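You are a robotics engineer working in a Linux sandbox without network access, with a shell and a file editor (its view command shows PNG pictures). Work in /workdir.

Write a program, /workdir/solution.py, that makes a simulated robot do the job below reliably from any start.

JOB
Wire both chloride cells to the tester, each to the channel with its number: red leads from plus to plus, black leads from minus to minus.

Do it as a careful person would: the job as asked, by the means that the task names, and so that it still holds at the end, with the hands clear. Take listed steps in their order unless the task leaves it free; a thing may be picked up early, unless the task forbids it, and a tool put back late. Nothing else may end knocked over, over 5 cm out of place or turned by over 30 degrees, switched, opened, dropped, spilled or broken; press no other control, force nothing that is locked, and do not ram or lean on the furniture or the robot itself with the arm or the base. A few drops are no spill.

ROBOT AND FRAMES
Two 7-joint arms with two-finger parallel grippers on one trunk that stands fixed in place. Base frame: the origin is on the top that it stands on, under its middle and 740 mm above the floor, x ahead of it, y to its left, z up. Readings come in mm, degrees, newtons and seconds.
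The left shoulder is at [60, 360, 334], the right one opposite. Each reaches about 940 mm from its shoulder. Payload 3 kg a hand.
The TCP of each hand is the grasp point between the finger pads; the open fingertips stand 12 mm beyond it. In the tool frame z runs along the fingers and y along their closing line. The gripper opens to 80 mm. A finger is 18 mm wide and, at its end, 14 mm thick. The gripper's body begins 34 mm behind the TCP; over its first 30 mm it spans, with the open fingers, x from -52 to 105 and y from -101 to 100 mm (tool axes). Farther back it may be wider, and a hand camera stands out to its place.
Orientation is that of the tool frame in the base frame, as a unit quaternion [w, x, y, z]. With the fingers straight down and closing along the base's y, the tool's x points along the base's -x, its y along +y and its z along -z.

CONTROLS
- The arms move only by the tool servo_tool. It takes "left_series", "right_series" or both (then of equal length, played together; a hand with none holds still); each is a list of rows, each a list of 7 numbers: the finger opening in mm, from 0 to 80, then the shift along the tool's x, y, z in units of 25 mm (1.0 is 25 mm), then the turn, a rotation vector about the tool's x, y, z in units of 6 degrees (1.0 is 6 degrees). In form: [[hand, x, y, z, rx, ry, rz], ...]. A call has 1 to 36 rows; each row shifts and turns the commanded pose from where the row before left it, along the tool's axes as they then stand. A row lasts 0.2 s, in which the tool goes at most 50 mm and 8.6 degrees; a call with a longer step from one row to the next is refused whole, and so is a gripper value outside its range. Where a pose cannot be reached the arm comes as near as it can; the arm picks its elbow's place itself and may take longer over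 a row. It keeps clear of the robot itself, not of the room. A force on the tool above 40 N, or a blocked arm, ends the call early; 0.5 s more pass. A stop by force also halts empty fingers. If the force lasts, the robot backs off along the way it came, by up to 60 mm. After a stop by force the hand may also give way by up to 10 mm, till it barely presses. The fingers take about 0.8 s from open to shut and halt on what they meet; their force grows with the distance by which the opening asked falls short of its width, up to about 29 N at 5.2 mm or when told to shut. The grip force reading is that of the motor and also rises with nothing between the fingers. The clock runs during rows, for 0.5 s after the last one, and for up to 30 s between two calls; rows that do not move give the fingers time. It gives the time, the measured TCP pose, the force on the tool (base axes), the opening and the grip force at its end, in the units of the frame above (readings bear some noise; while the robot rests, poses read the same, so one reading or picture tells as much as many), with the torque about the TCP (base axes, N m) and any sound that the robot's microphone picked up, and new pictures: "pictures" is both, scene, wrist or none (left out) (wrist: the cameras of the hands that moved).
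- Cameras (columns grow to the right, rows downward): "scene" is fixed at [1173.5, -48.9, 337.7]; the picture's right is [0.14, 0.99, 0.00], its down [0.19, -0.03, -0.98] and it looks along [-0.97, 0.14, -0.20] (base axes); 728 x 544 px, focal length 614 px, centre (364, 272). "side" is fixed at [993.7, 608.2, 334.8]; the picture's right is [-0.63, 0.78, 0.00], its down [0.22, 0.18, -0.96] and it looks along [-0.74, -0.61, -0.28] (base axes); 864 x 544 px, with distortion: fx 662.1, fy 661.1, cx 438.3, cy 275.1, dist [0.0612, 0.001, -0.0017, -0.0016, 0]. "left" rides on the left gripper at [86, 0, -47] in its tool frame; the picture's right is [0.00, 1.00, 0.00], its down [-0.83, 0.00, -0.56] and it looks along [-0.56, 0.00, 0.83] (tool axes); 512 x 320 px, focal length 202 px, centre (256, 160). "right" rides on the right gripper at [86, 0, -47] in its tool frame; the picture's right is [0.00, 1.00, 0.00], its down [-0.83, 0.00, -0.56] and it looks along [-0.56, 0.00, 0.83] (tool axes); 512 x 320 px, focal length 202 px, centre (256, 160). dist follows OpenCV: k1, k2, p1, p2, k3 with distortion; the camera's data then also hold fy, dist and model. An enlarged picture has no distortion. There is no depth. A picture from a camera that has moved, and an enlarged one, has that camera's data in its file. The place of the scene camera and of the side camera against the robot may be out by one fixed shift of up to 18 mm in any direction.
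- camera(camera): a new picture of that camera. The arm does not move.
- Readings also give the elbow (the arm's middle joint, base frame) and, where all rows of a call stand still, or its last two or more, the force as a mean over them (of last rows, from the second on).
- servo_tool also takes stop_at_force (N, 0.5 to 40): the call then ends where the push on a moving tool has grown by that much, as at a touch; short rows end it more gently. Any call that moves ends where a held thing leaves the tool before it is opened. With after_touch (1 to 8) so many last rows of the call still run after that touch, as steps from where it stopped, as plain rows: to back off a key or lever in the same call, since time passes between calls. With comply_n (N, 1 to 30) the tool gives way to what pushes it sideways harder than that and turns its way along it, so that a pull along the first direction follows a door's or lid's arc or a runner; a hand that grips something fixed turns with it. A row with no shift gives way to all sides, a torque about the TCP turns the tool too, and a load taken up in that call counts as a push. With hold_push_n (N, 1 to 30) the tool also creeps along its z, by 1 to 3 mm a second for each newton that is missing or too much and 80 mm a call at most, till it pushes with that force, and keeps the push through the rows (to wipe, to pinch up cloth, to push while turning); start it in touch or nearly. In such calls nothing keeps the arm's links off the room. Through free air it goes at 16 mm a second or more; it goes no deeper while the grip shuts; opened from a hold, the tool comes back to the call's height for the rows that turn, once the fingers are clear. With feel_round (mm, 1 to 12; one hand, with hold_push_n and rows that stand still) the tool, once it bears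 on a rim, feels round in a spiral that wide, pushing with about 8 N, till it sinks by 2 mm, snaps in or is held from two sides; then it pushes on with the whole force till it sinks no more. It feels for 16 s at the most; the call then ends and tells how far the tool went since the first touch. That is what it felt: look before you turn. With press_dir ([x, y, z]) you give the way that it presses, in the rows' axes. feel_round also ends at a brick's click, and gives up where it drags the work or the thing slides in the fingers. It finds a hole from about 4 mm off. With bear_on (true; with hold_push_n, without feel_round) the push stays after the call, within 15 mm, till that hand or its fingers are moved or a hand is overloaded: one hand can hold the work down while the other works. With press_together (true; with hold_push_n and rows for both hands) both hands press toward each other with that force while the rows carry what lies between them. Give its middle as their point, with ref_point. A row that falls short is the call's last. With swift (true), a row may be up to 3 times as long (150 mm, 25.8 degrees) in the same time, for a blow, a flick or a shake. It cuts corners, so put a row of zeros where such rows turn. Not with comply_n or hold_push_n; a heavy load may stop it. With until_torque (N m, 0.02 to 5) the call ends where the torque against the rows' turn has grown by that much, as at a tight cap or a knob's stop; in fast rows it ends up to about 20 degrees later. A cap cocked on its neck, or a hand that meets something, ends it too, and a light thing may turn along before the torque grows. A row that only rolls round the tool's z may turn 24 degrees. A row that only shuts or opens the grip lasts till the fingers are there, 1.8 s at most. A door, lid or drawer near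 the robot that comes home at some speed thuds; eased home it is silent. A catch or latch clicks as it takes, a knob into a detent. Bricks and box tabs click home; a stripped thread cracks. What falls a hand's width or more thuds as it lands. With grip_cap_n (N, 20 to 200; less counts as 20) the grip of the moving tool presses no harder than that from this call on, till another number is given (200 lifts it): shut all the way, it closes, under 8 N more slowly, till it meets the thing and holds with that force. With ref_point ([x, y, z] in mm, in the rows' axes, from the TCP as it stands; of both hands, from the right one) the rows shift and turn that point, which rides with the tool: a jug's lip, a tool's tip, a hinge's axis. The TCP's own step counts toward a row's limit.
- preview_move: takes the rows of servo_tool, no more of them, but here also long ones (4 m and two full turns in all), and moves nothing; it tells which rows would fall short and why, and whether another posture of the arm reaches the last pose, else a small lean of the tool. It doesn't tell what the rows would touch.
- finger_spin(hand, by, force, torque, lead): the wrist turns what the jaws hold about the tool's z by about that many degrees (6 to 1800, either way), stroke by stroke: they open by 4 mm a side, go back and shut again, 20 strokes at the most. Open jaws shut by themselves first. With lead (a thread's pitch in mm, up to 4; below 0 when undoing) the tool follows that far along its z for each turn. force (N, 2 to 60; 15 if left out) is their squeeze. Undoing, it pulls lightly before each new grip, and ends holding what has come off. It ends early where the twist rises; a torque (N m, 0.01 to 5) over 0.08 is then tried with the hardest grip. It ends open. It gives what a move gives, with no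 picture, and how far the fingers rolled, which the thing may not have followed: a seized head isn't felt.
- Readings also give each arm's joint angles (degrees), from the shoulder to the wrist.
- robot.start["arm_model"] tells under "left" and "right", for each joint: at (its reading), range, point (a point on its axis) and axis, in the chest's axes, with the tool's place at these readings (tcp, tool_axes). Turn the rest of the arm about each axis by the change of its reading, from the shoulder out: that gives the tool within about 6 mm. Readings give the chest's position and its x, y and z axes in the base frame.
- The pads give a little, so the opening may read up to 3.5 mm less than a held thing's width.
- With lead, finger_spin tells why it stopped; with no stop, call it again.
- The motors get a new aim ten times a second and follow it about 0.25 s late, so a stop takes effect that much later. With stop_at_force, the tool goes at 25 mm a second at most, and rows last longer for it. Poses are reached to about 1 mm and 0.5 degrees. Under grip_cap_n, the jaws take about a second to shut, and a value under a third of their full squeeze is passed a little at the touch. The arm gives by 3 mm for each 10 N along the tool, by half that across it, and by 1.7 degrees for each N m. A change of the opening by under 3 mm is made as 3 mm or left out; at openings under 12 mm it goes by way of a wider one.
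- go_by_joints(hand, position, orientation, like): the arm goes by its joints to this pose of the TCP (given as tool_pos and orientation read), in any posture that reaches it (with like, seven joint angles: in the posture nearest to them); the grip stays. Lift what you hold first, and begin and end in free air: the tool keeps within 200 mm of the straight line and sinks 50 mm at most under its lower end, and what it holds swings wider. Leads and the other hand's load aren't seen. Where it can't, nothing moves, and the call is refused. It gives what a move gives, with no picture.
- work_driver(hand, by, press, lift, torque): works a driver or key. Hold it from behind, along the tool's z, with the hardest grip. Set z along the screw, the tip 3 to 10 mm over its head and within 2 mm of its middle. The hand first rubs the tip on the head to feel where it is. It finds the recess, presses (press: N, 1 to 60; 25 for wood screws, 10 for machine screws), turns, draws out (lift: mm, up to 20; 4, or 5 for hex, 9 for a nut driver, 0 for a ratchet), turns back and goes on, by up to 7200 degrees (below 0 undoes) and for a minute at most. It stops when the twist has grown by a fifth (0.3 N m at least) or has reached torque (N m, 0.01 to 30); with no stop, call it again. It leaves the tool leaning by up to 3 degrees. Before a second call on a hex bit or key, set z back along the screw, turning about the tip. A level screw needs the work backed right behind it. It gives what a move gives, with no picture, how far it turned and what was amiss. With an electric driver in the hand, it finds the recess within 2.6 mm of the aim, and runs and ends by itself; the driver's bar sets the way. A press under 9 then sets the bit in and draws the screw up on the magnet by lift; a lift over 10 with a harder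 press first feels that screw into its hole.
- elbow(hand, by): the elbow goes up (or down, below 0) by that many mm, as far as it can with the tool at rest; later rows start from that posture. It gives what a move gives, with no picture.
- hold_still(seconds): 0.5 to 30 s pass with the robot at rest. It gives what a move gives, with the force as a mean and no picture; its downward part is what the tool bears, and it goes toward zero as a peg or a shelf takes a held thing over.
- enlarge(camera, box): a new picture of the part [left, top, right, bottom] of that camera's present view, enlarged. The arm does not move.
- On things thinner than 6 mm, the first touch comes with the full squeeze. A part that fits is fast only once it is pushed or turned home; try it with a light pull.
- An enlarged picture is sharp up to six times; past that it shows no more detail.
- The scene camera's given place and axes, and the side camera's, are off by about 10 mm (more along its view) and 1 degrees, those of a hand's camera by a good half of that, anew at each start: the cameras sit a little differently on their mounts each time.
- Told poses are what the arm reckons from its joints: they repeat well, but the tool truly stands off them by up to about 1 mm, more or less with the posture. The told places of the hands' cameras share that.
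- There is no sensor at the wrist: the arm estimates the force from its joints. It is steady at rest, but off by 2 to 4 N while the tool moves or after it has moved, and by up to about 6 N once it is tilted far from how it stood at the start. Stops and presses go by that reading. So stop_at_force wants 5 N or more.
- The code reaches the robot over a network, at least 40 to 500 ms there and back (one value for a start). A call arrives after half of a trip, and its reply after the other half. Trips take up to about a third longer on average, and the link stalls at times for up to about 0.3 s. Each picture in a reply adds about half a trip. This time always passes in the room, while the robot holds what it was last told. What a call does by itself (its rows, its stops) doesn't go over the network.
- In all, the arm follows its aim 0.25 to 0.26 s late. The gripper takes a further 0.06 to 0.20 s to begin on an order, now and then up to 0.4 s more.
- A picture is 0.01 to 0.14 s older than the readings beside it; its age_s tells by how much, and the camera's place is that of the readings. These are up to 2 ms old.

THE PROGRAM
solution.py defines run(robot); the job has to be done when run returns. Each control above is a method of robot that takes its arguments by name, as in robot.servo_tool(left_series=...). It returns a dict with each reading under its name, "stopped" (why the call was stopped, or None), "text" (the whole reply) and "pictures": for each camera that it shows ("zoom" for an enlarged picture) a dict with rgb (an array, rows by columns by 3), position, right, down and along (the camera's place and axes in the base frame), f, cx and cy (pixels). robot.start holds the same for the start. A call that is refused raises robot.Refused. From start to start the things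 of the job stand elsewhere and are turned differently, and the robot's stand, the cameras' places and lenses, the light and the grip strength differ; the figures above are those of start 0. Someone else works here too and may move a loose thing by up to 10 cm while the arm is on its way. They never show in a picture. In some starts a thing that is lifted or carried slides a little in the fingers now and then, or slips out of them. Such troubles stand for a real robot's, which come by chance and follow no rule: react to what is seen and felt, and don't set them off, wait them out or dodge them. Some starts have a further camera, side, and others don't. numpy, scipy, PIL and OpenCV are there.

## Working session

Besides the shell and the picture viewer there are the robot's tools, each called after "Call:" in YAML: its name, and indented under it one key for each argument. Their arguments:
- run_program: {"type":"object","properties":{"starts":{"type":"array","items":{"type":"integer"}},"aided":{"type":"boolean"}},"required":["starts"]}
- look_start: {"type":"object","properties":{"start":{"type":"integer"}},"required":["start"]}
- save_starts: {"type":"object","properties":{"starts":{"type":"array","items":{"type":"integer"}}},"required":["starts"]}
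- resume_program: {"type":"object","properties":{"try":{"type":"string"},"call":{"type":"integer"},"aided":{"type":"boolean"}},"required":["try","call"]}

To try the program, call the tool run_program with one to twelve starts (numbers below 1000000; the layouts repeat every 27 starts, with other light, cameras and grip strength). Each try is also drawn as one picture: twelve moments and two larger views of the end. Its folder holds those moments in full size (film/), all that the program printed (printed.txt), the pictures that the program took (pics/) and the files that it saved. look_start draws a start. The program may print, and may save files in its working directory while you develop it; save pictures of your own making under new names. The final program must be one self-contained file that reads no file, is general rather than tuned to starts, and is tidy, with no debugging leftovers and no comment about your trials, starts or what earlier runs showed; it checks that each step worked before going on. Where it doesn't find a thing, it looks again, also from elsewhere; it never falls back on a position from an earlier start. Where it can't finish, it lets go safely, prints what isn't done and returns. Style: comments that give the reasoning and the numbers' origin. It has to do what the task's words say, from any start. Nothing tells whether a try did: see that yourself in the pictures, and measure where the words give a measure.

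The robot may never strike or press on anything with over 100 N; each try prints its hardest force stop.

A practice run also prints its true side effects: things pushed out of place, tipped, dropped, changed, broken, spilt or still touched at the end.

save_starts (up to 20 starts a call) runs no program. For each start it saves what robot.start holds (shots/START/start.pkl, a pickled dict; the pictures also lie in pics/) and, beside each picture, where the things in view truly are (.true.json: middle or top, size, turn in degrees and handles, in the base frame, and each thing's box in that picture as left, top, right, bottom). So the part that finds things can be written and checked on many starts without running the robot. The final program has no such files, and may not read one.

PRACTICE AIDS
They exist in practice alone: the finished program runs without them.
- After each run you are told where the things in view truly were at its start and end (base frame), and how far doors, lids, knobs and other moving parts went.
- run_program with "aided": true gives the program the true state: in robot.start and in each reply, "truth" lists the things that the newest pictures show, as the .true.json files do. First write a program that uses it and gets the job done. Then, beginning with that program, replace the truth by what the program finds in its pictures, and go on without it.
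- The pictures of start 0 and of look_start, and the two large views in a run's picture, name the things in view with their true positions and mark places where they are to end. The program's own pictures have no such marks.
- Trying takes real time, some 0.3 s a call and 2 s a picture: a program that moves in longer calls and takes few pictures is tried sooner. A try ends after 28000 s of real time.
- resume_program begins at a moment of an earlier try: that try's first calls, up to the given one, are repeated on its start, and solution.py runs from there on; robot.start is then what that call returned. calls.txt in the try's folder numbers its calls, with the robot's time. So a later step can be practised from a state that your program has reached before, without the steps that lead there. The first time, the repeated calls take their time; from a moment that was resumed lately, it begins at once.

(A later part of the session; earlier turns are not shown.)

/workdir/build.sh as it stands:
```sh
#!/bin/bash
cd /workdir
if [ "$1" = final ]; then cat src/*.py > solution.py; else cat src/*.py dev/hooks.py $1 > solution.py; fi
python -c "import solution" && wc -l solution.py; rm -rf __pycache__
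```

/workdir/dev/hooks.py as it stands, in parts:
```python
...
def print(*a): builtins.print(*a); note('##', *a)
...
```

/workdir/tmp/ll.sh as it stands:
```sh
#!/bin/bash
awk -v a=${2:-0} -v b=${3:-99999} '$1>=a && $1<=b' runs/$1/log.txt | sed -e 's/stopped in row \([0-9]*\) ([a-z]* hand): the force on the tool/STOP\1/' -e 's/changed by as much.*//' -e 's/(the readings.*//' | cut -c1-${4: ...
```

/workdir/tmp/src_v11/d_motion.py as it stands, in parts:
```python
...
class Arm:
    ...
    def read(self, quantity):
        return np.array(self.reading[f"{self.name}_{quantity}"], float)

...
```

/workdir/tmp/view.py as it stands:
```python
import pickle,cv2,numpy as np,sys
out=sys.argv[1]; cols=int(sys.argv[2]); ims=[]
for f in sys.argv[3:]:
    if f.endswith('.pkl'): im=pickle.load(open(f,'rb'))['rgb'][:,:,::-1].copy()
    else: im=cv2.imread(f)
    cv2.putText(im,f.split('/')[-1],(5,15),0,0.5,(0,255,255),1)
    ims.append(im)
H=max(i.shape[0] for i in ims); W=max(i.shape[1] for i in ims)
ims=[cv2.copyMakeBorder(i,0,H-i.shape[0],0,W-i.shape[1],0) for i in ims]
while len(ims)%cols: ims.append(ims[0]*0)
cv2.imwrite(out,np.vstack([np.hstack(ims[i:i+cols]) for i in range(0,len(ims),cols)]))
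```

```bash
cd /workdir && R=runs/036_start146; python tmp/view.py tmp/v.png 3 $R/v044_line_up.pkl $R/v049_line_up.pkl $R/v054_line_up.pkl $R/v043_follow_housing.pkl $R/v048_follow_housing.pkl $R/v053_follow_housing.pkl; tmp/ll.sh 036_start146 343 400 130 | grep nudge; tmp/ll.sh 036_start146 440 466 130
```

```text
 351.7 c193 v49      r nudge<find_hole 9 [307.5  98.4  54.7] y10.4 l40.0 w10.6 F [-1.9 -1.8 -0.9] STOP7 
 353.2 c194 v49      r nudge<find_hole 5 [307.6  97.8  54.9] y10.2 l39.6 w10.6 F [-0.5 -1.  -1.9] STOP4 
 358.4 c198 v49      r nudge<find_hole 8 [308.   95.5  53.1] y10.3 l39.7 w10.6 F [-0.3  0.  -0.9] STOP7 
 359.8 c199 v49      r nudge<find_hole 5 [308.   95.5  53.5] y10.0 l39.3 w10.6 F [-0.7  0.4 -0.9] STOP4 
 364.1 c202 v49      r nudge<find_hole 9 [307.3  99.6  55.8] y10.4 l40.0 w10.6 F [ 0.5  0.8 -2. ] STOP8 
 365.5 c203 v49      r nudge<find_hole 5 [307.2  99.6  55.5] y10.3 l39.7 w10.6 F [ 0.3  0.9 -1.4] STOP4 
 371.8 c208 v49      r nudge<find_hole 9 [307.5  98.7  53.5] y10.5 l39.6 w10.6 F [ 0.3  0.6 -1.5] STOP7 
 373.2 c209 v49      r nudge<find_hole 5 [307.5  98.7  53.7] y10.3 l39.6 w10.6 F [ 0.7  0.9 -1.6] STOP4 
 378.5 c213 v49      r nudge<find_hole 9 [307.8  95.8  55.2] y10.2 l39.8 w10.6 F [-0.2  0.1 -1.8] STOP8 
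 380.0 c214 v49      r nudge<find_hole 5 [307.8  95.6  55.7] y10.0 l39.4 w10.6 F [ 0.   0.5 -2. ] STOP4 
 386.3 c219 v49      r nudge<find_hole 8 [307.6  96.7  52.7] y10.2 l39.8 w10.6 F [-1.5  0.  -0.8] STOP7 
 387.9 c220 v49      r nudge<find_hole 5 [307.4  96.8  52.9] y10.0 l39.4 w10.6 F [-1.  -0.5 -0.2] STOP5 
 393.2 c224 v49      r nudge<find_hole 8 [307.2  97.4  55.9] y10.3 l39.8 w10.6 F [ 0.   0.5 -2.3] STOP8 
 394.7 c225 v49      r nudge<find_hole 5 [306.8  97.4  55.9] y10.3 l39.8 w10.6 F [-1.1  1.3 -1.7] STOP4 
 397.8 c227 v49      r nudge<lay_back 7 [339.3 104.   55.9] y10.3 l39.8 w10.6 F [-1.9  0.6 -1.6]  
 441.5 c243 v53      r move<line_up 4 [315.9  97.1  54.5] y9.7 l40.1 w11.5 F [-0.2  0.3 -1.5]  
 441.5 c244 v54 fit_held [view, Plug(b [291.7  92.3] 10 s1.00)] -> [290.9  92.3  45.3]
 441.5 c244 v54 line_up [cell 2 minus, [13.  -0.7 22.9]] -> [13.5 -0.6 23.4]
 442.9 c245 v54      r settle<find_hole 2 [312.6  96.9  54.1] y9.6 l39.7 w11.5 F [ 0.2 -0.3 -1.8]  
 445.3 c246 v54      r nudge<find_hole 9 [298.3  94.2  54.4] y9.5 l39.5 w11.5 F [ 2.  -0.5 -0.9]  
 445.3 c246 v54 find_hole [cell 2 minus, [13.5 -0.6 23.4]] -> None
 446.6 c247 v54      r nudge<press<<genexpr> 3 [296.9  93.8  54.7] y9.4 l39.2 w11.5 F [ 8.3  2.9 -2.9]  
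 447.4 c248 v54      r nudge<press<<genexpr> 1 [296.3  93.5  54.7] y9.4 l39.2 w11.5 F [9.2 2.  0.1]  
 448.2 c249 v54      r nudge<press<<genexpr> 1 [295.6  93.3  54.7] y9.4 l39.2 w11.5 F [10.5  1.4 -0.2]  
 449.1 c250 v54      r nudge<press<<genexpr> 1 [295.6  93.2  54.7] y9.4 l39.2 w11.5 F [11.5  1.9 -0.6]  
 453.8 c251 v54      r twist<press<<genexpr> 20 [292.3  92.8  54.5] y9.6 l39.6 w11.5 F [ 4.6  0.5 -0.1]  
 455.0 c252 v54      r nudge<press<<genexpr> 3 [290.   92.4  54.6] y9.6 l39.3 w11.5 F [ 6.9  1.2 -1. ]  snap
 455.9 c253 v54      r nudge<press<push_home 1 [289.9  92.3  54.7] y9.4 l39.1 w11.5 F [10.4  1.9 -2.4]  
 460.5 c254 v54      r twist<press<push_home 20 [289.3  91.7  54.4] y9.5 l38.9 w11.2 F [ 9.4  0.9 -2.8]  
 460.5 c254 v54 push_home [cell 2 minus, [13.5 -0.6 23.4]] -> True
 462.4 c255 v54      r grip<let_go<insert 3 [289.4  91.7  54.4] y9.5 l38.9 w24.3 F [-0.7  0.3 -2.2]  
 463.8 c256 v54      r move<let_go<insert 4 [308.8  96.   83.7] y9.5 l39.4 w24.3 F [ 0.   0.3 -1. ]  
 465.3 c257 v54      r move<travel<inspect 4 [349.7 102.5  84. ] y10.0 l40.1 w24.3 F [-1.1 -0.1  0. ]  
 465.3 c258 v55 follow_housing [H[257.8 134.8   9.8]] -> None
 465.3 c259 v56 inspect [cell 2 minus] -> -0.8
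 465.3 c259 v56 confirm [cell 2 minus] -> None
```

View /workdir/tmp/v.png

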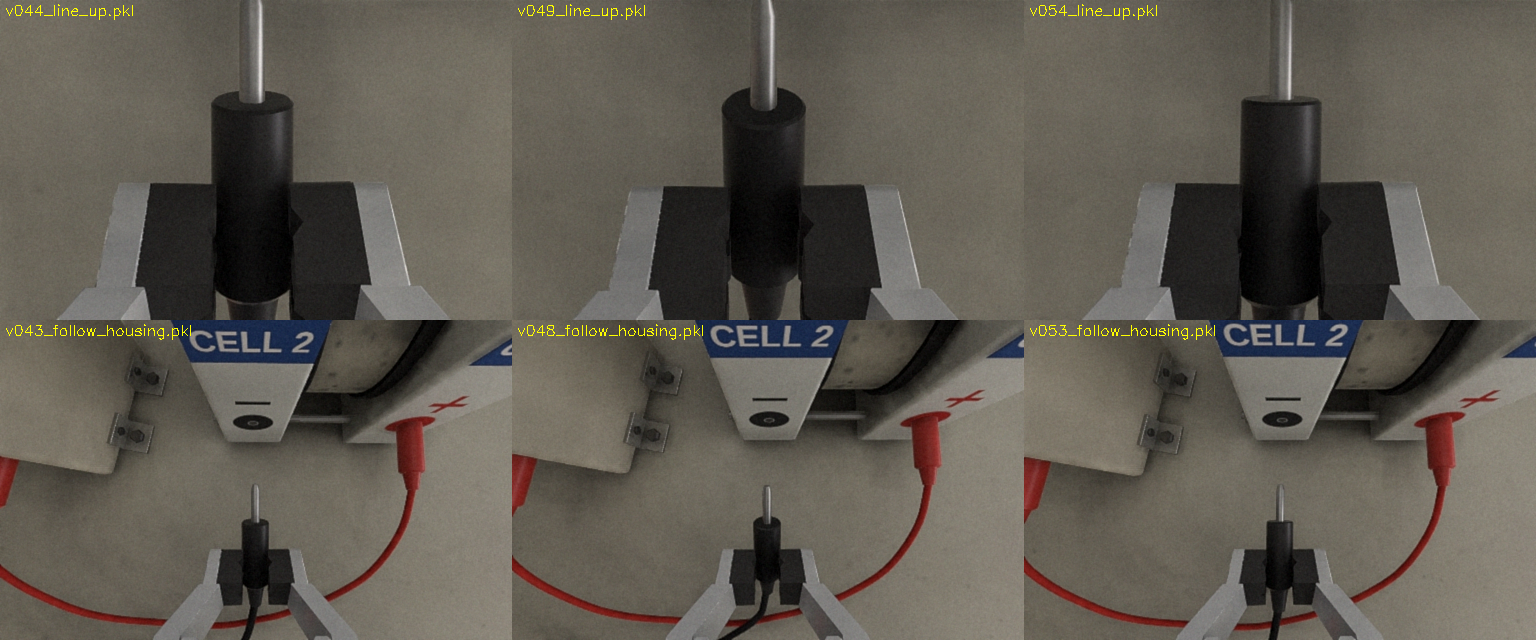

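```bash
cd /workdir && cat > tmp/fh.py <<'E'
import glob,re,sys
tot=0; bad=[]
for f in sorted(glob.glob('runs/03[2-6]_*/log.txt')):
    s=open(f).read().splitlines()
    for l in s:
        m=re.match(r' *[\d.]+ c\d+ v(\d+) find_hole (.*)',l)
        if m:
            tot+=1
            if '!!' in l: bad.append(f.replace('log.txt',f'v{int(m[1]):03d}_line_up.pkl')); print(f[5:-8],m[2][:90])
print(tot,len(bad)); open('tmp/bad.txt','w').write(' '.join(bad))
E
python tmp/fh.py; python tmp/view.py tmp/v.png 3 $(cat tmp/bad.txt)
```

```text
035_start158 [channel 2 minus, [11.3 -0.2 21.3]] !! the pin does not find the hole
036_start146 [cell 2 minus, [14.4 -1.4 23.7]] !! the pin does not find the hole
036_start146 [cell 2 minus, [14.7 -1.2 24.3]] !! the pin does not find the hole
036_start148 [channel 2 minus, [14.1 -1.8 23. ]] !! the pin does not find the hole
036_start154 [cell 2 plus, [13.1 -2.6 22.8]] !! the pin does not find the hole
349 5
```

View /workdir/tmp/v.png

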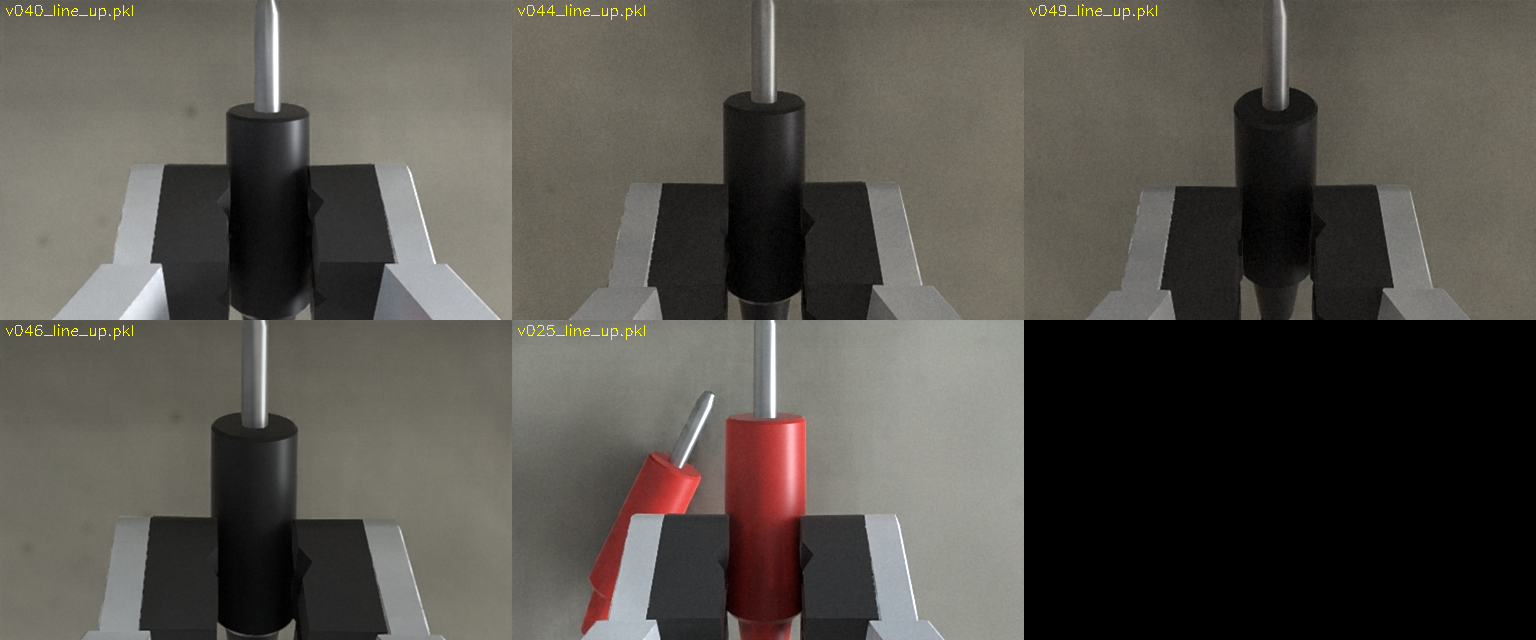

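```bash
cd /workdir && grep -E 'follow_housing|line_up \[|fit_held|relocate|drag \[|find_hole \[|calibrate \[|find_cell' runs/036_start154/log.txt | cut -c1-170 | sed -n 1,24p; tmp/ll.sh 036_start154 118 170 130 | grep -E 'nudge|pinch'; tmp/ll.sh 036_start154 183 260 130 | grep -E 'find_hole' | head
```

```text
  22.7 c12 v5 calibrate [[view, view, view, view], H[ 310.7 -142.2    0. ]] -> [[-3.1  5.6 -9.   0.1 -0.5  0.1], H[ 314.7 -150.2    0.2]]
  28.4 c16 v7 find_cell [-1] -> [H[ 318.  -400.1    3.4], view]
  45.3 c25 v11 calibrate [[view, view, view, view], H[ 314.7 -150.2    0.2]] -> [[ 0.5 -1.9 -0.   0.2  0.   0.3], H[ 315.6 -148.7   -0.4]]
  51.2 c29 v13 find_cell [1] -> [H[253.4  91.1  -4.2], view]
  81.0 c43 v19 relocate [H[253.4  91.1  -4.2]] -> None
  83.1 c45 v20 relocate [H[253.4  91.1  -4.1]] -> None
 102.1 c53 v21 relocate [H[271.8 109.6  10.6]] -> None
 102.1 c53 v21 drag [H[253.4  91.2  -4.2], H[276.4 108.1  10.8]] -> None
 127.1 c62 v24 follow_housing [H[272.2 110.3  10.1]] -> None
 130.3 c64 v25 fit_held [view, Plug(r [288.4 161.4] 10 s1.00)] -> [289.1 159.   45. ]
 130.3 c64 v25 line_up [cell 2 plus, [13.3 -0.1 23. ]] -> [13.1 -2.6 22.8]
 168.7 c90 v25 find_hole [cell 2 plus, [13.1 -2.6 22.8]] !! the pin does not find the hole
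 184.3 c97 v26 relocate [H[271.5 110.2  10. ]] -> None
 208.5 c106 v29 follow_housing [H[271.8 110.5  10.3]] -> None
 211.7 c108 v30 fit_held [view, Plug(r [288.6 161.7] 10 s1.00)] -> [290.7 159.9  44.8]
 211.7 c108 v30 line_up [cell 2 plus, [13.3 -0.4 22.3]] -> [12.  -2.6 21.2]
 223.6 c115 v30 find_hole [cell 2 plus, [12.  -2.6 21.2]] -> None
 251.3 c128 v31 follow_housing [H[271.3 110.3  10.2]] -> None
 279.5 c140 v36 follow_housing [H[271.3 110.3  10.2]] -> None
 282.6 c142 v37 fit_held [view, Plug(b [305.9  69.5] 10 s1.00)] -> [305.6  68.9  44.2]
 282.6 c142 v37 line_up [cell 2 minus, [13.8  0.4 23.1]] -> [14.2 -0.1 23.4]
 289.7 c146 v37 find_hole [cell 2 minus, [14.2 -0.1 23.4]] -> None
 314.6 c157 v38 follow_housing [H[272.1 110.3  10.5]] -> None
 371.6 c179 v44 follow_housing [H[ 315.6 -148.7   -0.4]] -> None
 118.1 c59 v23      l nudge<pinch 11 [348.6 263.4  15.4] y-6.2 l40.3 w24.4 F [2.5 0.2 0.9] STOP9 
 120.0 c60 v23      l grip<pinch 3 [348.5 263.5  15.4] y-6.2 l40.3 w11.6 F [2.2 0.4 0.7]  
 120.0 c60 v23 pinch [Pose([348.3 263.5  15. ] y-6 l40), [10.4, 13.6]] -> None
 134.2 c66 v25      l nudge<find_hole 8 [305.2 166.6  54.2] y10.0 l40.0 w10.9 F [ 0.7  0.8 -1.6] STOP5 
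 140.0 c70 v25      l nudge<find_hole 8 [304.5 164.2  52.9] y10.3 l39.9 w10.9 F [ 2.2 -0.6  0.1] STOP5 
 144.5 c73 v25      l nudge<find_hole 8 [304.9 168.8  55.7] y10.1 l40.1 w10.9 F [ 2.6 -0.2 -0.5] STOP6 
 151.7 c78 v25      l nudge<find_hole 9 [304.7 168.5  53.6] y9.8 l39.7 w10.9 F [ 2.6 -0.7  1.2] STOP6 
 156.2 c81 v25      l nudge<find_hole 9 [304.6 164.1  55.2] y9.9 l39.9 w10.9 F [ 2.   0.7 -1.5] STOP6 
 163.3 c86 v25      l nudge<find_hole 8 [304.8 167.2  52.2] y10.0 l39.6 w10.9 F [ 3.  -0.5  1.9] STOP5 
 167.6 c89 v25      l nudge<find_hole 8 [304.8 167.1  56.3] y10.1 l39.7 w10.9 F [ 3.  -0.5  1.3] STOP5 
 213.6 c109 v30      l settle<find_hole 2 [306.2 167.3  53. ] y10.0 l40.0 w11.6 F [ 1.2  0.1 -0.7]  
 214.9 c110 v30      l settle<find_hole 2 [306.4 167.4  53.7] y10.3 l40.1 w11.6 F [ 1.2 -0.5 -0.8]  
 216.9 c111 v30      l nudge<find_hole 8 [302.5 167.1  54.1] y10.5 l39.6 w11.6 F [ 2.6  0.1 -1.2] STOP5 
 218.0 c112 v30      l move<find_hole 1 [306.5 167.4  52.8] y9.9 l40.4 w11.6 F [ 2.1  0.5 -1. ]  
 219.4 c113 v30      l settle<find_hole 2 [307.  165.6  52.7] y9.9 l40.1 w11.6 F [ 1.9 -0.3 -1.3]  
 221.7 c114 v30      l nudge<find_hole 9 [299.2 163.1  53.6] y10.5 l39.9 w11.6 F [2.  0.2 0.7] STOP7 
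 223.6 c115 v30      l nudge<find_hole 5 [293.3 162.5  53.3] y10.7 l39.8 w10.9 F [ 5.  -1.6  1.1]  
 223.6 c115 v30 find_hole [cell 2 plus, [12.  -2.6 21.2]] -> None
```

```bash
cd /workdir && ./build.sh final && awk 'length>125' solution.py | wc -l; grep -n -i -E 'trial|earlier|start [0-9]|layout|debug|TODO|pickle|open\(|truth' solution.py; python - <<'E'
import ast,re,collections
src=open('solution.py').read(); t=ast.parse(src)
words=collections.Counter(re.findall(r'[A-Za-z_]\w*',src))
for n in ast.walk(t):
    if isinstance(n,(ast.FunctionDef,ast.ClassDef)) and words[n.name]<2: print('unused def',n.name)
    if isinstance(n,ast.FunctionDef):
        loads={x.id for x in ast.walk(n) if isinstance(x,ast.Name) and isinstance(x.ctx,ast.Load)}
        stores={x.id for x in ast.walk(n) if isinstance(x,ast.Name) and isinstance(x.ctx,ast.Store)}|{a.arg for a in n.args.args}
        for s in stores-loads-{'_','self','cls'}: print('unused local',n.name,s)
    if isinstance(n,ast.Attribute) and isinstance(n.ctx,ast.Store) and words[n.attr]<2: print('attr',n.attr)
for n in t.body:
    if isinstance(n,ast.Assign):
        for x in ast.walk(n.targets[0]):
            if isinstance(x,ast.Name) and words[x.id]<2: print('unused const',x.id)
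E
python - <<'E'
print([ (s,s%27) for s in range(1000,1012)])
E
```

```text
1875 solution.py
0
[(1000, 1), (1001, 2), (1002, 3), (1003, 4), (1004, 5), (1005, 6), (1006, 7), (1007, 8), (1008, 9), (1009, 10), (1010, 11), (1011, 12)]
```

Call:
run_program:
  starts: [1012,1013,1014,1015,1016,1017,1018,1019,1020,1021,1022,1023]

```text
start 1012: the program ran to its end; ended at 611 s after 319 calls; force stops 0; side effects: none; picture: runs/037_start1012/film.png
truly, at the start (base frame, mm): black lead middle [510.0, -340.0, 3.0]; black plug middle [407.0, -407.0, 7.0], turned 92.0 degrees; black plug middle [402.0, -283.0, 7.0], turned 92.0 degrees; red lead middle [515.0, -178.0, 3.0]; red plug middle [416.0, -249.0, 7.0], turned 95.0 degrees; red plug middle [404.0, -126.0, 7.0], turned 95.0 degrees; black lead middle [489.0, -9.0, 3.0]; black plug middle [374.0, -50.0, 7.0], turned 79.0 degrees; black plug middle [397.0, 71.0, 7.0], turned 79.0 degrees; red lead middle [478.0, 270.0, 3.0]; red plug middle [426.0, 159.0, 7.0], turned 125.0 degrees; red plug middle [356.0, 261.0, 7.0], turned 125.0 degrees; chloride cell middle [254.0, -305.0, 72.0], turned 89.0 degrees
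truly, at the end (base frame, mm): black lead middle [422.0, -253.0, 24.0]; black plug middle [329.0, -354.0, 45.0], turned 89.0 degrees; black plug middle [326.0, -149.0, 45.0], turned 90.0 degrees; red lead middle [427.0, -172.0, 22.0]; red plug middle [331.0, -259.0, 45.0], turned 89.0 degrees; red plug middle [326.0, -87.0, 45.0], turned 90.0 degrees; black lead middle [400.0, 94.0, 24.0]; black plug middle [326.0, -13.0, 45.0], turned 90.0 degrees; black plug middle [290.0, 204.0, 45.0], turned 79.0 degrees; red lead middle [404.0, 169.0, 27.0]; red plug middle [326.0, 49.0, 45.0], turned 90.0 degrees; red plug middle [308.0, 297.0, 45.0], turned 79.0 degrees; chloride cell middle [254.0, -305.0, 72.0], turned 89.0 degrees; chloride cell middle [225.0, 265.0, 72.0], turned 79.0 degrees
Both cells are wired to their channels.

start 1013: the program ran to its end; ended at 597 s after 303 calls; force stops 0; side effects: none; picture: runs/037_start1013/film.png
truly, at the start (base frame, mm): black lead middle [430.0, -350.0, 3.0]; black plug middle [308.0, -359.0, 7.0], turned 64.0 degrees; black plug middle [362.0, -248.0, 7.0], turned 64.0 degrees; red lead middle [515.0, -67.0, 3.0]; red plug middle [425.0, -150.0, 7.0], turned 103.0 degrees; red plug middle [398.0, -30.0, 7.0], turned 103.0 degrees; black lead middle [544.0, 95.0, 3.0]; black plug middle [430.0, 47.0, 7.0], turned 82.0 degrees; black plug middle [447.0, 170.0, 7.0], turned 82.0 degrees; red lead middle [511.0, 289.0, 3.0]; red plug middle [388.0, 299.0, 7.0], turned 55.0 degrees; red plug middle [459.0, 401.0, 7.0], turned 55.0 degrees; chloride cell middle [249.0, 335.0, 72.0], turned 84.0 degrees
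truly, at the end (base frame, mm): black lead middle [398.0, -169.0, 27.0]; black plug middle [290.0, -265.0, 45.0], turned 81.0 degrees; black plug middle [326.0, -49.0, 45.0], turned 90.0 degrees; red lead middle [410.0, -89.0, 22.0]; red plug middle [305.0, -171.0, 45.0], turned 81.0 degrees; red plug middle [326.0, 13.0, 45.0], turned 90.0 degrees; black lead middle [419.0, 180.0, 23.0]; black plug middle [326.0, 87.0, 45.0], turned 90.0 degrees; black plug middle [319.0, 280.0, 45.0], turned 84.0 degrees; red lead middle [419.0, 258.0, 25.0]; red plug middle [326.0, 149.0, 45.0], turned 90.0 degrees; red plug middle [329.0, 375.0, 45.0], turned 84.0 degrees; chloride cell middle [248.0, 335.0, 72.0], turned 84.0 degrees
Both cells are wired to their channels.

start 1014: the program ran to its end; ended at 585 s after 293 calls; force stops 0; side effects: none; picture: runs/037_start1014/film.png
truly, at the start (base frame, mm): black lead middle [529.0, -171.0, 3.0]; black plug middle [406.0, -173.0, 7.0], turned 60.0 degrees; black plug middle [467.0, -65.0, 7.0], turned 60.0 degrees; red lead middle [475.0, 59.0, 3.0]; red plug middle [371.0, -7.0, 7.0], turned 92.0 degrees; red plug middle [367.0, 117.0, 7.0], turned 92.0 degrees; black lead middle [506.0, 263.0, 3.0]; black plug middle [419.0, 176.0, 7.0], turned 104.0 degrees; black plug middle [388.0, 296.0, 7.0], turned 104.0 degrees; red lead middle [595.0, 393.0, 1.0]; red plug middle [482.0, 345.0, 6.0], turned 83.0 degrees; red plug middle [497.0, 467.0, 7.0], turned 83.0 degrees; chloride cell middle [267.0, 427.0, 72.0], turned 83.0 degrees
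truly, at the end (base frame, mm): black lead middle [381.0, -79.0, 26.0]; black plug middle [269.0, -193.0, 45.0], turned 90.0 degrees; black plug middle [326.0, 51.0, 45.0], turned 90.0 degrees; red lead middle [388.0, -3.0, 25.0]; red plug middle [269.0, -98.0, 45.0], turned 90.0 degrees; red plug middle [326.0, 113.0, 45.0], turned 90.0 degrees; black lead middle [429.0, 272.0, 23.0]; black plug middle [326.0, 187.0, 45.0], turned 90.0 degrees; black plug middle [337.0, 371.0, 45.0], turned 83.0 degrees; red lead middle [430.0, 349.0, 26.0]; red plug middle [326.0, 249.0, 45.0], turned 90.0 degrees; red plug middle [348.0, 465.0, 45.0], turned 83.0 degrees; chloride cell middle [267.0, 427.0, 72.0], turned 83.0 degrees
Both cells are wired to their channels.

start 1015: the program ran to its end; ended at 604 s after 307 calls; force stops 0; side effects: none; picture: runs/037_start1015/film.png
truly, at the start (base frame, mm): black lead middle [544.0, 43.0, 3.0]; black plug middle [483.0, -64.0, 7.0], turned 120.0 degrees; black plug middle [421.0, 43.0, 7.0], turned 120.0 degrees; red lead middle [470.0, 52.0, 4.0]; red plug middle [364.0, -9.0, 7.0], turned 90.0 degrees; red plug middle [364.0, 114.0, 7.0], turned 90.0 degrees; black lead middle [554.0, 210.0, 3.0]; black plug middle [453.0, 140.0, 7.0], turned 94.0 degrees; black plug middle [444.0, 264.0, 7.0], turned 94.0 degrees; red lead middle [473.0, 466.0, 3.0]; red plug middle [386.0, 380.0, 7.0], turned 105.0 degrees; red plug middle [355.0, 499.0, 7.0], turned 105.0 degrees; chloride cell middle [236.0, 414.0, 72.0], turned 94.0 degrees; chloride cell middle [211.0, -116.0, 72.0], turned 109.0 degrees
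truly, at the end (base frame, mm): black lead middle [412.0, -55.0, 23.0]; black plug middle [312.0, -159.0, 45.0], turned 91.0 degrees; black plug middle [326.0, 51.0, 45.0], turned 90.0 degrees; red lead middle [417.0, 21.0, 24.0]; red plug middle [311.0, -64.0, 45.0], turned 91.0 degrees; red plug middle [326.0, 113.0, 45.0], turned 90.0 degrees; black lead middle [417.0, 283.0, 23.0]; black plug middle [326.0, 187.0, 45.0], turned 90.0 degrees; black plug middle [316.0, 372.0, 45.0], turned 94.0 degrees; red lead middle [409.0, 362.0, 26.0]; red plug middle [326.0, 249.0, 45.0], turned 90.0 degrees; red plug middle [308.0, 467.0, 45.0], turned 94.0 degrees; chloride cell middle [236.0, 414.0, 72.0], turned 94.0 degrees
Both cells are wired to their channels.

start 1016: the program ran to its end; ended at 607 s after 329 calls; force stops 0; side effects: none; picture: runs/037_start1016/film.png
truly, at the start (base frame, mm): black lead middle [545.0, -392.0, 3.0]; black plug middle [452.0, -472.0, 7.0], turned 100.0 degrees; black plug middle [430.0, -350.0, 7.0], turned 100.0 degrees; red lead middle [546.0, -195.0, 3.0]; red plug middle [458.0, -280.0, 7.0], turned 104.0 degrees; red plug middle [428.0, -160.0, 7.0], turned 104.0 degrees; black lead middle [520.0, -32.0, 3.0]; black plug middle [419.0, -102.0, 7.0], turned 94.0 degrees; black plug middle [410.0, 22.0, 7.0], turned 94.0 degrees; red lead middle [497.0, 113.0, 3.0]; red plug middle [375.0, 110.0, 7.0], turned 61.0 degrees; red plug middle [435.0, 219.0, 7.0], turned 61.0 degrees; chloride cell middle [257.0, -409.0, 72.0], turned 97.0 degrees
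truly, at the end (base frame, mm): black lead middle [428.0, -340.0, 24.0]; black plug middle [338.0, -447.0, 45.0], turned 97.0 degrees; black plug middle [326.0, -249.0, 45.0], turned 90.0 degrees; red lead middle [426.0, -265.0, 23.0]; red plug middle [326.0, -352.0, 45.0], turned 97.0 degrees; red plug middle [326.0, -187.0, 45.0], turned 90.0 degrees; black lead middle [375.0, -23.0, 22.0]; black plug middle [326.0, -113.0, 45.0], turned 90.0 degrees; black plug middle [235.0, 46.0, 45.0], turned 79.0 degrees; red lead middle [382.0, 53.0, 22.0]; red plug middle [326.0, -51.0, 45.0], turned 90.0 degrees; red plug middle [252.0, 140.0, 45.0], turned 80.0 degrees; chloride cell middle [257.0, -409.0, 72.0], turned 97.0 degrees
connect: the right hand was stopped: stopped in row 7 (right hand): the held thing left the tool; the commanded pose is now the measured one
Both cells are wired to their channels.

start 1017: the program ran to its end; ended at 507 s after 306 calls; force stops 0; side effects: none; picture: runs/037_start1017/film.png
truly, at the start (base frame, mm): black lead middle [506.0, -367.0, 3.0]; black plug middle [408.0, -441.0, 7.0], turned 97.0 degrees; black plug middle [394.0, -318.0, 7.0], turned 97.0 degrees; red lead middle [538.0, -122.0, 3.0]; red plug middle [441.0, -198.0, 7.0], turned 98.0 degrees; red plug middle [424.0, -75.0, 7.0], turned 98.0 degrees; black lead middle [538.0, 10.0, 3.0]; black plug middle [424.0, -34.0, 7.0], turned 80.0 degrees; black plug middle [445.0, 88.0, 7.0], turned 80.0 degrees; red lead middle [466.0, 276.0, 3.0]; red plug middle [356.0, 221.0, 7.0], turned 86.0 degrees; red plug middle [364.0, 345.0, 7.0], turned 86.0 degrees; chloride cell middle [258.0, -321.0, 72.0], turned 103.0 degrees
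truly, at the end (base frame, mm): black lead middle [432.0, -242.0, 26.0]; black plug middle [345.0, -353.0, 45.0], turned 102.0 degrees; black plug middle [326.0, -149.0, 45.0], turned 90.0 degrees; red lead middle [425.0, -168.0, 23.0]; red plug middle [326.0, -259.0, 45.0], turned 101.0 degrees; red plug middle [326.0, -87.0, 45.0], turned 90.0 degrees; black lead middle [417.0, 83.0, 23.0]; black plug middle [326.0, -13.0, 45.0], turned 90.0 degrees; black plug middle [315.0, 167.0, 45.0], turned 99.0 degrees; red lead middle [404.0, 165.0, 27.0]; red plug middle [326.0, 49.0, 45.0], turned 90.0 degrees; red plug middle [300.0, 261.0, 45.0], turned 99.0 degrees; chloride cell middle [261.0, -321.0, 72.0], turned 102.0 degrees
Both cells are wired to their channels.

start 1018: the program ran to its end; ended at 495 s after 294 calls; force stops 0; side effects: none; picture: runs/037_start1018/film.png
truly, at the start (base frame, mm): black lead middle [521.0, -427.0, 3.0]; black plug middle [417.0, -492.0, 7.0], turned 91.0 degrees; black plug middle [414.0, -368.0, 7.0], turned 91.0 degrees; red lead middle [560.0, -176.0, 3.0]; red plug middle [437.0, -179.0, 7.0], turned 61.0 degrees; red plug middle [497.0, -71.0, 7.0], turned 61.0 degrees; black lead middle [479.0, 11.0, 3.0]; black plug middle [409.0, -89.0, 7.0], turned 114.0 degrees; black plug middle [358.0, 24.0, 7.0], turned 114.0 degrees; red lead middle [429.0, 190.0, 3.0]; red plug middle [316.0, 143.0, 7.0], turned 82.0 degrees; red plug middle [333.0, 266.0, 7.0], turned 82.0 degrees; chloride cell middle [254.0, -403.0, 72.0], turned 93.0 degrees
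truly, at the end (base frame, mm): black lead middle [425.0, -344.0, 24.0]; black plug middle [332.0, -447.0, 45.0], turned 93.0 degrees; black plug middle [326.0, -249.0, 45.0], turned 90.0 degrees; red lead middle [427.0, -269.0, 24.0]; red plug middle [327.0, -352.0, 45.0], turned 93.0 degrees; red plug middle [326.0, -187.0, 45.0], turned 90.0 degrees; black lead middle [401.0, -9.0, 23.0]; black plug middle [326.0, -113.0, 45.0], turned 90.0 degrees; black plug middle [288.0, 72.0, 45.0], turned 102.0 degrees; red lead middle [384.0, 73.0, 26.0]; red plug middle [326.0, -51.0, 45.0], turned 90.0 degrees; red plug middle [268.0, 165.0, 45.0], turned 102.0 degrees; chloride cell middle [254.0, -403.0, 72.0], turned 93.0 degrees
Both cells are wired to their channels.

start 1019: the program ran to its end; ended at 539 s after 306 calls; force stops 0; side effects: none; picture: runs/037_start1019/film.png
truly, at the start (base frame, mm): black lead middle [509.0, -279.0, 3.0]; black plug middle [445.0, -384.0, 7.0], turned 118.0 degrees; black plug middle [387.0, -274.0, 7.0], turned 118.0 degrees; red lead middle [500.0, -108.0, 3.0]; red plug middle [399.0, -178.0, 7.0], turned 94.0 degrees; red plug middle [390.0, -54.0, 7.0], turned 94.0 degrees; black lead middle [486.0, 107.0, 3.0]; black plug middle [440.0, -6.0, 7.0], turned 127.0 degrees; black plug middle [365.0, 92.0, 7.0], turned 127.0 degrees; red lead middle [448.0, 323.0, 3.0]; red plug middle [361.0, 237.0, 7.0], turned 105.0 degrees; red plug middle [330.0, 357.0, 7.0], turned 105.0 degrees; chloride cell middle [244.0, -324.0, 72.0], turned 87.0 degrees
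truly, at the end (base frame, mm): black lead middle [412.0, -266.0, 26.0]; black plug middle [317.0, -375.0, 45.0], turned 87.0 degrees; black plug middle [326.0, -149.0, 45.0], turned 90.0 degrees; red lead middle [420.0, -187.0, 24.0]; red plug middle [322.0, -280.0, 45.0], turned 87.0 degrees; red plug middle [326.0, -87.0, 45.0], turned 90.0 degrees; black lead middle [395.0, 92.0, 23.0]; black plug middle [326.0, -13.0, 45.0], turned 90.0 degrees; black plug middle [278.0, 163.0, 45.0], turned 109.0 degrees; red lead middle [371.0, 174.0, 26.0]; red plug middle [326.0, 49.0, 45.0], turned 90.0 degrees; red plug middle [247.0, 253.0, 45.0], turned 109.0 degrees; chloride cell middle [244.0, -324.0, 72.0], turned 87.0 degrees
Both cells are wired to their channels.

start 1020: the program ran to its end; ended at 695 s after 356 calls; force stops 0; side effects: none; picture: runs/037_start1020/film.png
truly, at the start (base frame, mm): black lead middle [489.0, -287.0, 3.0]; black plug middle [407.0, -379.0, 7.0], turned 108.0 degrees; black plug middle [370.0, -261.0, 7.0], turned 108.0 degrees; red lead middle [532.0, -75.0, 4.0]; red plug middle [495.0, -182.0, 7.0], turned 129.0 degrees; red plug middle [413.0, -113.0, 7.0], turned 128.0 degrees; black lead middle [518.0, -79.0, 3.0]; black plug middle [404.0, -141.0, 7.0], turned 92.0 degrees; black plug middle [422.0, -8.0, 7.0], turned 85.0 degrees; red lead middle [497.0, 87.0, 3.0]; red plug middle [376.0, 72.0, 7.0], turned 67.0 degrees; red plug middle [424.0, 186.0, 7.0], turned 67.0 degrees; chloride cell middle [260.0, -423.0, 72.0], turned 106.0 degrees; chloride cell middle [199.0, 134.0, 72.0], turned 60.0 degrees
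truly, at the end (base frame, mm): black lead middle [432.0, -340.0, 23.0]; black plug middle [349.0, -453.0, 45.0], turned 102.0 degrees; black plug middle [326.0, -249.0, 45.0], turned 90.0 degrees; red lead middle [427.0, -266.0, 24.0]; red plug middle [329.0, -360.0, 45.0], turned 102.0 degrees; red plug middle [326.0, -187.0, 45.0], turned 90.0 degrees; black lead middle [397.0, -5.0, 24.0]; black plug middle [326.0, -113.0, 45.0], turned 90.0 degrees; black plug middle [283.0, 102.0, 45.0], turned 81.0 degrees; red lead middle [399.0, 71.0, 27.0]; red plug middle [326.0, -51.0, 45.0], turned 90.0 degrees; red plug middle [298.0, 196.0, 45.0], turned 81.0 degrees; chloride cell middle [264.0, -423.0, 72.0], turned 102.0 degrees
connect: the pin does not find the hole
Both cells are wired to their channels.

start 1021: the program ran to its end; ended at 543 s after 318 calls; force stops 0; side effects: none; picture: runs/037_start1021/film.png
truly, at the start (base frame, mm): black lead middle [458.0, -318.0, 3.0]; black plug middle [335.0, -330.0, 7.0], turned 65.0 degrees; black plug middle [388.0, -217.0, 7.0], turned 65.0 degrees; red lead middle [526.0, -10.0, 3.0]; red plug middle [443.0, -100.0, 7.0], turned 107.0 degrees; red plug middle [407.0, 19.0, 7.0], turned 107.0 degrees; black lead middle [541.0, 177.0, 3.0]; black plug middle [445.0, 97.0, 7.0], turned 98.0 degrees; black plug middle [428.0, 223.0, 7.0], turned 98.0 degrees; red lead middle [589.0, 163.0, 1.0]; red plug middle [470.0, 169.0, 6.0], turned 58.0 degrees; red plug middle [527.0, 268.0, 7.0], turned 58.0 degrees; chloride cell middle [249.0, 325.0, 72.0], turned 79.0 degrees
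truly, at the end (base frame, mm): black lead middle [353.0, -180.0, 25.0]; black plug middle [225.0, -266.0, 45.0], turned 67.0 degrees; black plug middle [326.0, -49.0, 45.0], turned 90.0 degrees; red lead middle [383.0, -103.0, 26.0]; red plug middle [262.0, -179.0, 45.0], turned 67.0 degrees; red plug middle [326.0, 13.0, 45.0], turned 90.0 degrees; black lead middle [421.0, 173.0, 23.0]; black plug middle [326.0, 87.0, 45.0], turned 90.0 degrees; black plug middle [319.0, 267.0, 45.0], turned 82.0 degrees; red lead middle [423.0, 249.0, 25.0]; red plug middle [326.0, 149.0, 45.0], turned 90.0 degrees; red plug middle [333.0, 361.0, 45.0], turned 82.0 degrees; chloride cell middle [251.0, 325.0, 72.0], turned 82.0 degrees
Both cells are wired to their channels.

start 1022: the program ran to its end; ended at 800 s after 366 calls; force stops 0; side effects: none; picture: runs/037_start1022/film.png
truly, at the start (base frame, mm): black lead middle [543.0, -405.0, 3.0]; black plug middle [436.0, -466.0, 7.0], turned 89.0 degrees; black plug middle [439.0, -342.0, 7.0], turned 89.0 degrees; red lead middle [549.0, -182.0, 3.0]; red plug middle [471.0, -281.0, 7.0], turned 113.0 degrees; red plug middle [432.0, -165.0, 7.0], turned 116.0 degrees; black lead middle [515.0, -83.0, 5.0]; black plug middle [397.0, -106.0, 7.0], turned 72.0 degrees; black plug middle [429.0, 2.0, 7.0], turned 74.0 degrees; red lead middle [528.0, 25.0, 3.0]; red plug middle [427.0, -44.0, 7.0], turned 91.0 degrees; red plug middle [418.0, 79.0, 7.0], turned 95.0 degrees; chloride cell middle [250.0, -411.0, 72.0], turned 92.0 degrees; chloride cell middle [213.0, 117.0, 72.0], turned 94.0 degrees
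truly, at the end (base frame, mm): black lead middle [420.0, -350.0, 21.0]; black plug middle [327.0, -455.0, 45.0], turned 92.0 degrees; black plug middle [326.0, -249.0, 45.0], turned 90.0 degrees; red lead middle [423.0, -265.0, 23.0]; red plug middle [323.0, -360.0, 45.0], turned 93.0 degrees; red plug middle [326.0, -187.0, 45.0], turned 90.0 degrees; black lead middle [408.0, -10.0, 25.0]; black plug middle [326.0, -113.0, 45.0], turned 90.0 degrees; black plug middle [299.0, 77.0, 45.0], turned 97.0 degrees; red lead middle [394.0, 67.0, 24.0]; red plug middle [326.0, -51.0, 45.0], turned 90.0 degrees; red plug middle [287.0, 171.0, 45.0], turned 97.0 degrees; chloride cell middle [249.0, -411.0, 72.0], turned 92.0 degrees
Both cells are wired to their channels.

start 1023: the program ran to its end; ended at 536 s after 315 calls; force stops 1, the hardest at 40 N; side effects: none; picture: runs/037_start1023/film.png
truly, at the start (base frame, mm): black lead middle [496.0, -146.0, 3.0]; black plug middle [446.0, -261.0, 7.0], turned 127.0 degrees; black plug middle [376.0, -159.0, 7.0], turned 127.0 degrees; red lead middle [491.0, -94.0, 4.0]; red plug middle [370.0, -83.0, 7.0], turned 54.0 degrees; red plug middle [440.0, 19.0, 7.0], turned 54.0 degrees; black lead middle [511.0, 94.0, 3.0]; black plug middle [389.0, 93.0, 7.0], turned 60.0 degrees; black plug middle [451.0, 201.0, 7.0], turned 60.0 degrees; red lead middle [571.0, 335.0, 2.0]; red plug middle [473.0, 262.0, 7.0], turned 96.0 degrees; red plug middle [459.0, 385.0, 7.0], turned 96.0 degrees; chloride cell middle [270.0, 304.0, 72.0], turned 83.0 degrees; chloride cell middle [225.0, -204.0, 72.0], turned 84.0 degrees
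truly, at the end (base frame, mm): black lead middle [402.0, -165.0, 23.0]; black plug middle [296.0, -259.0, 45.0], turned 84.0 degrees; black plug middle [326.0, -49.0, 45.0], turned 90.0 degrees; red lead middle [413.0, -84.0, 25.0]; red plug middle [306.0, -165.0, 45.0], turned 84.0 degrees; red plug middle [326.0, 13.0, 45.0], turned 90.0 degrees; black lead middle [433.0, 162.0, 22.0]; black plug middle [326.0, 87.0, 45.0], turned 90.0 degrees; black plug middle [340.0, 248.0, 45.0], turned 83.0 degrees; red lead middle [436.0, 240.0, 27.0]; red plug middle [326.0, 149.0, 45.0], turned 90.0 degrees; red plug middle [352.0, 342.0, 45.0], turned 83.0 degrees; chloride cell middle [270.0, 304.0, 72.0], turned 83.0 degrees
Both cells are wired to their channels.
```

View /workdir/runs/037_start1023/film.png

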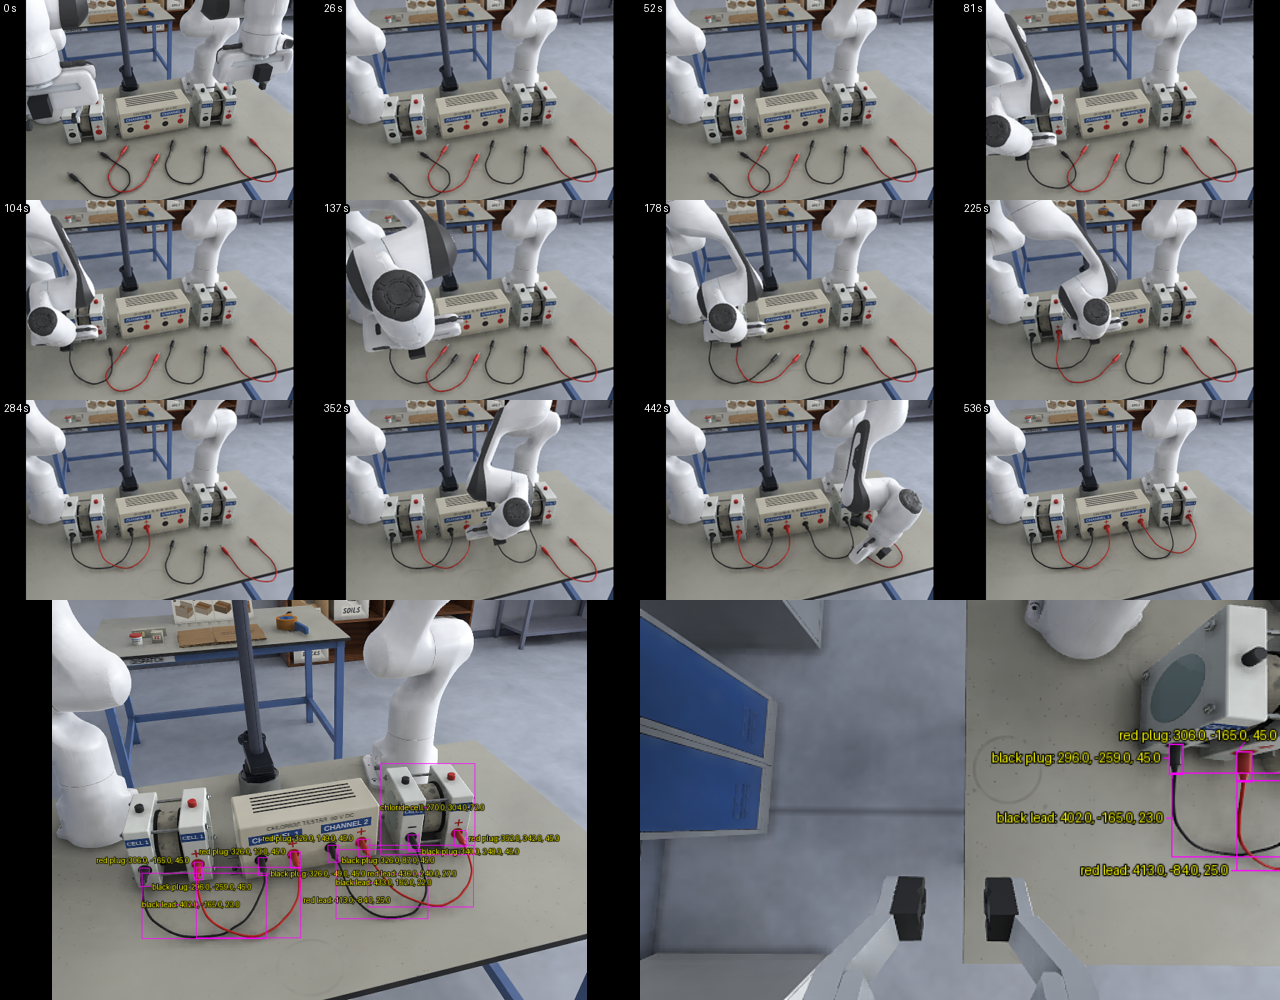

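```bash
cd /workdir; ls runs/037_start1023 runs/037_start1023/film; head -c 600 runs/037_start1023/calls.txt; echo; grep -n -i -E 'limit|40 N' runs/037_start1023/calls.txt | cut -c1-300; cat runs/037_start1023/printed.txt
```

```text
runs/037_start1023:
calls.txt
film
film.png
pics
printed.txt
solution.py

runs/037_start1023/film:
00_0s.png
01_26s.png
02_52s.png
03_81s.png
04_104s.png
05_137s.png
06_178s.png
07_225s.png
08_284s.png
09_352s.png
10_442s.png
11_536s.png
1 2.6 s servo_tool
2 5.3 s servo_tool
3 9.0 s servo_tool
4 9.1 s camera
5 11.6 s servo_tool
6 11.7 s enlarge
7 13.7 s servo_tool
8 13.8 s enlarge
9 15.8 s servo_tool
10 15.8 s enlarge
11 18.2 s servo_tool
12 18.3 s enlarge
13 20.5 s servo_tool
14 20.6 s camera
15 22.2 s servo_tool
16 22.2 s enlarge
17 26.0 s servo_tool
18 29.4 s servo_tool
19 29.5 s enlarge
20 31.5 s servo_tool
21 31.6 s enlarge
22 33.6 s servo_tool
23 33.6 s enlarge
24 35.8 s servo_tool
25 35.9 s enlarge
26 38.6 s servo_tool
27 38.6 s camera
28 40.2 s servo_tool
29 40.2 s enlarge
30 42.3 s servo_tool
31 42.4 s enlarge
32 44.8
Both cells are wired to their channels.
```

```bash
cd /workdir && cmp solution.py runs/037_start1023/solution.py && cat src/*.py | cmp - solution.py && echo "solution.py is the final build that was tried"
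```

```text
solution.py is the final build that was tried
```

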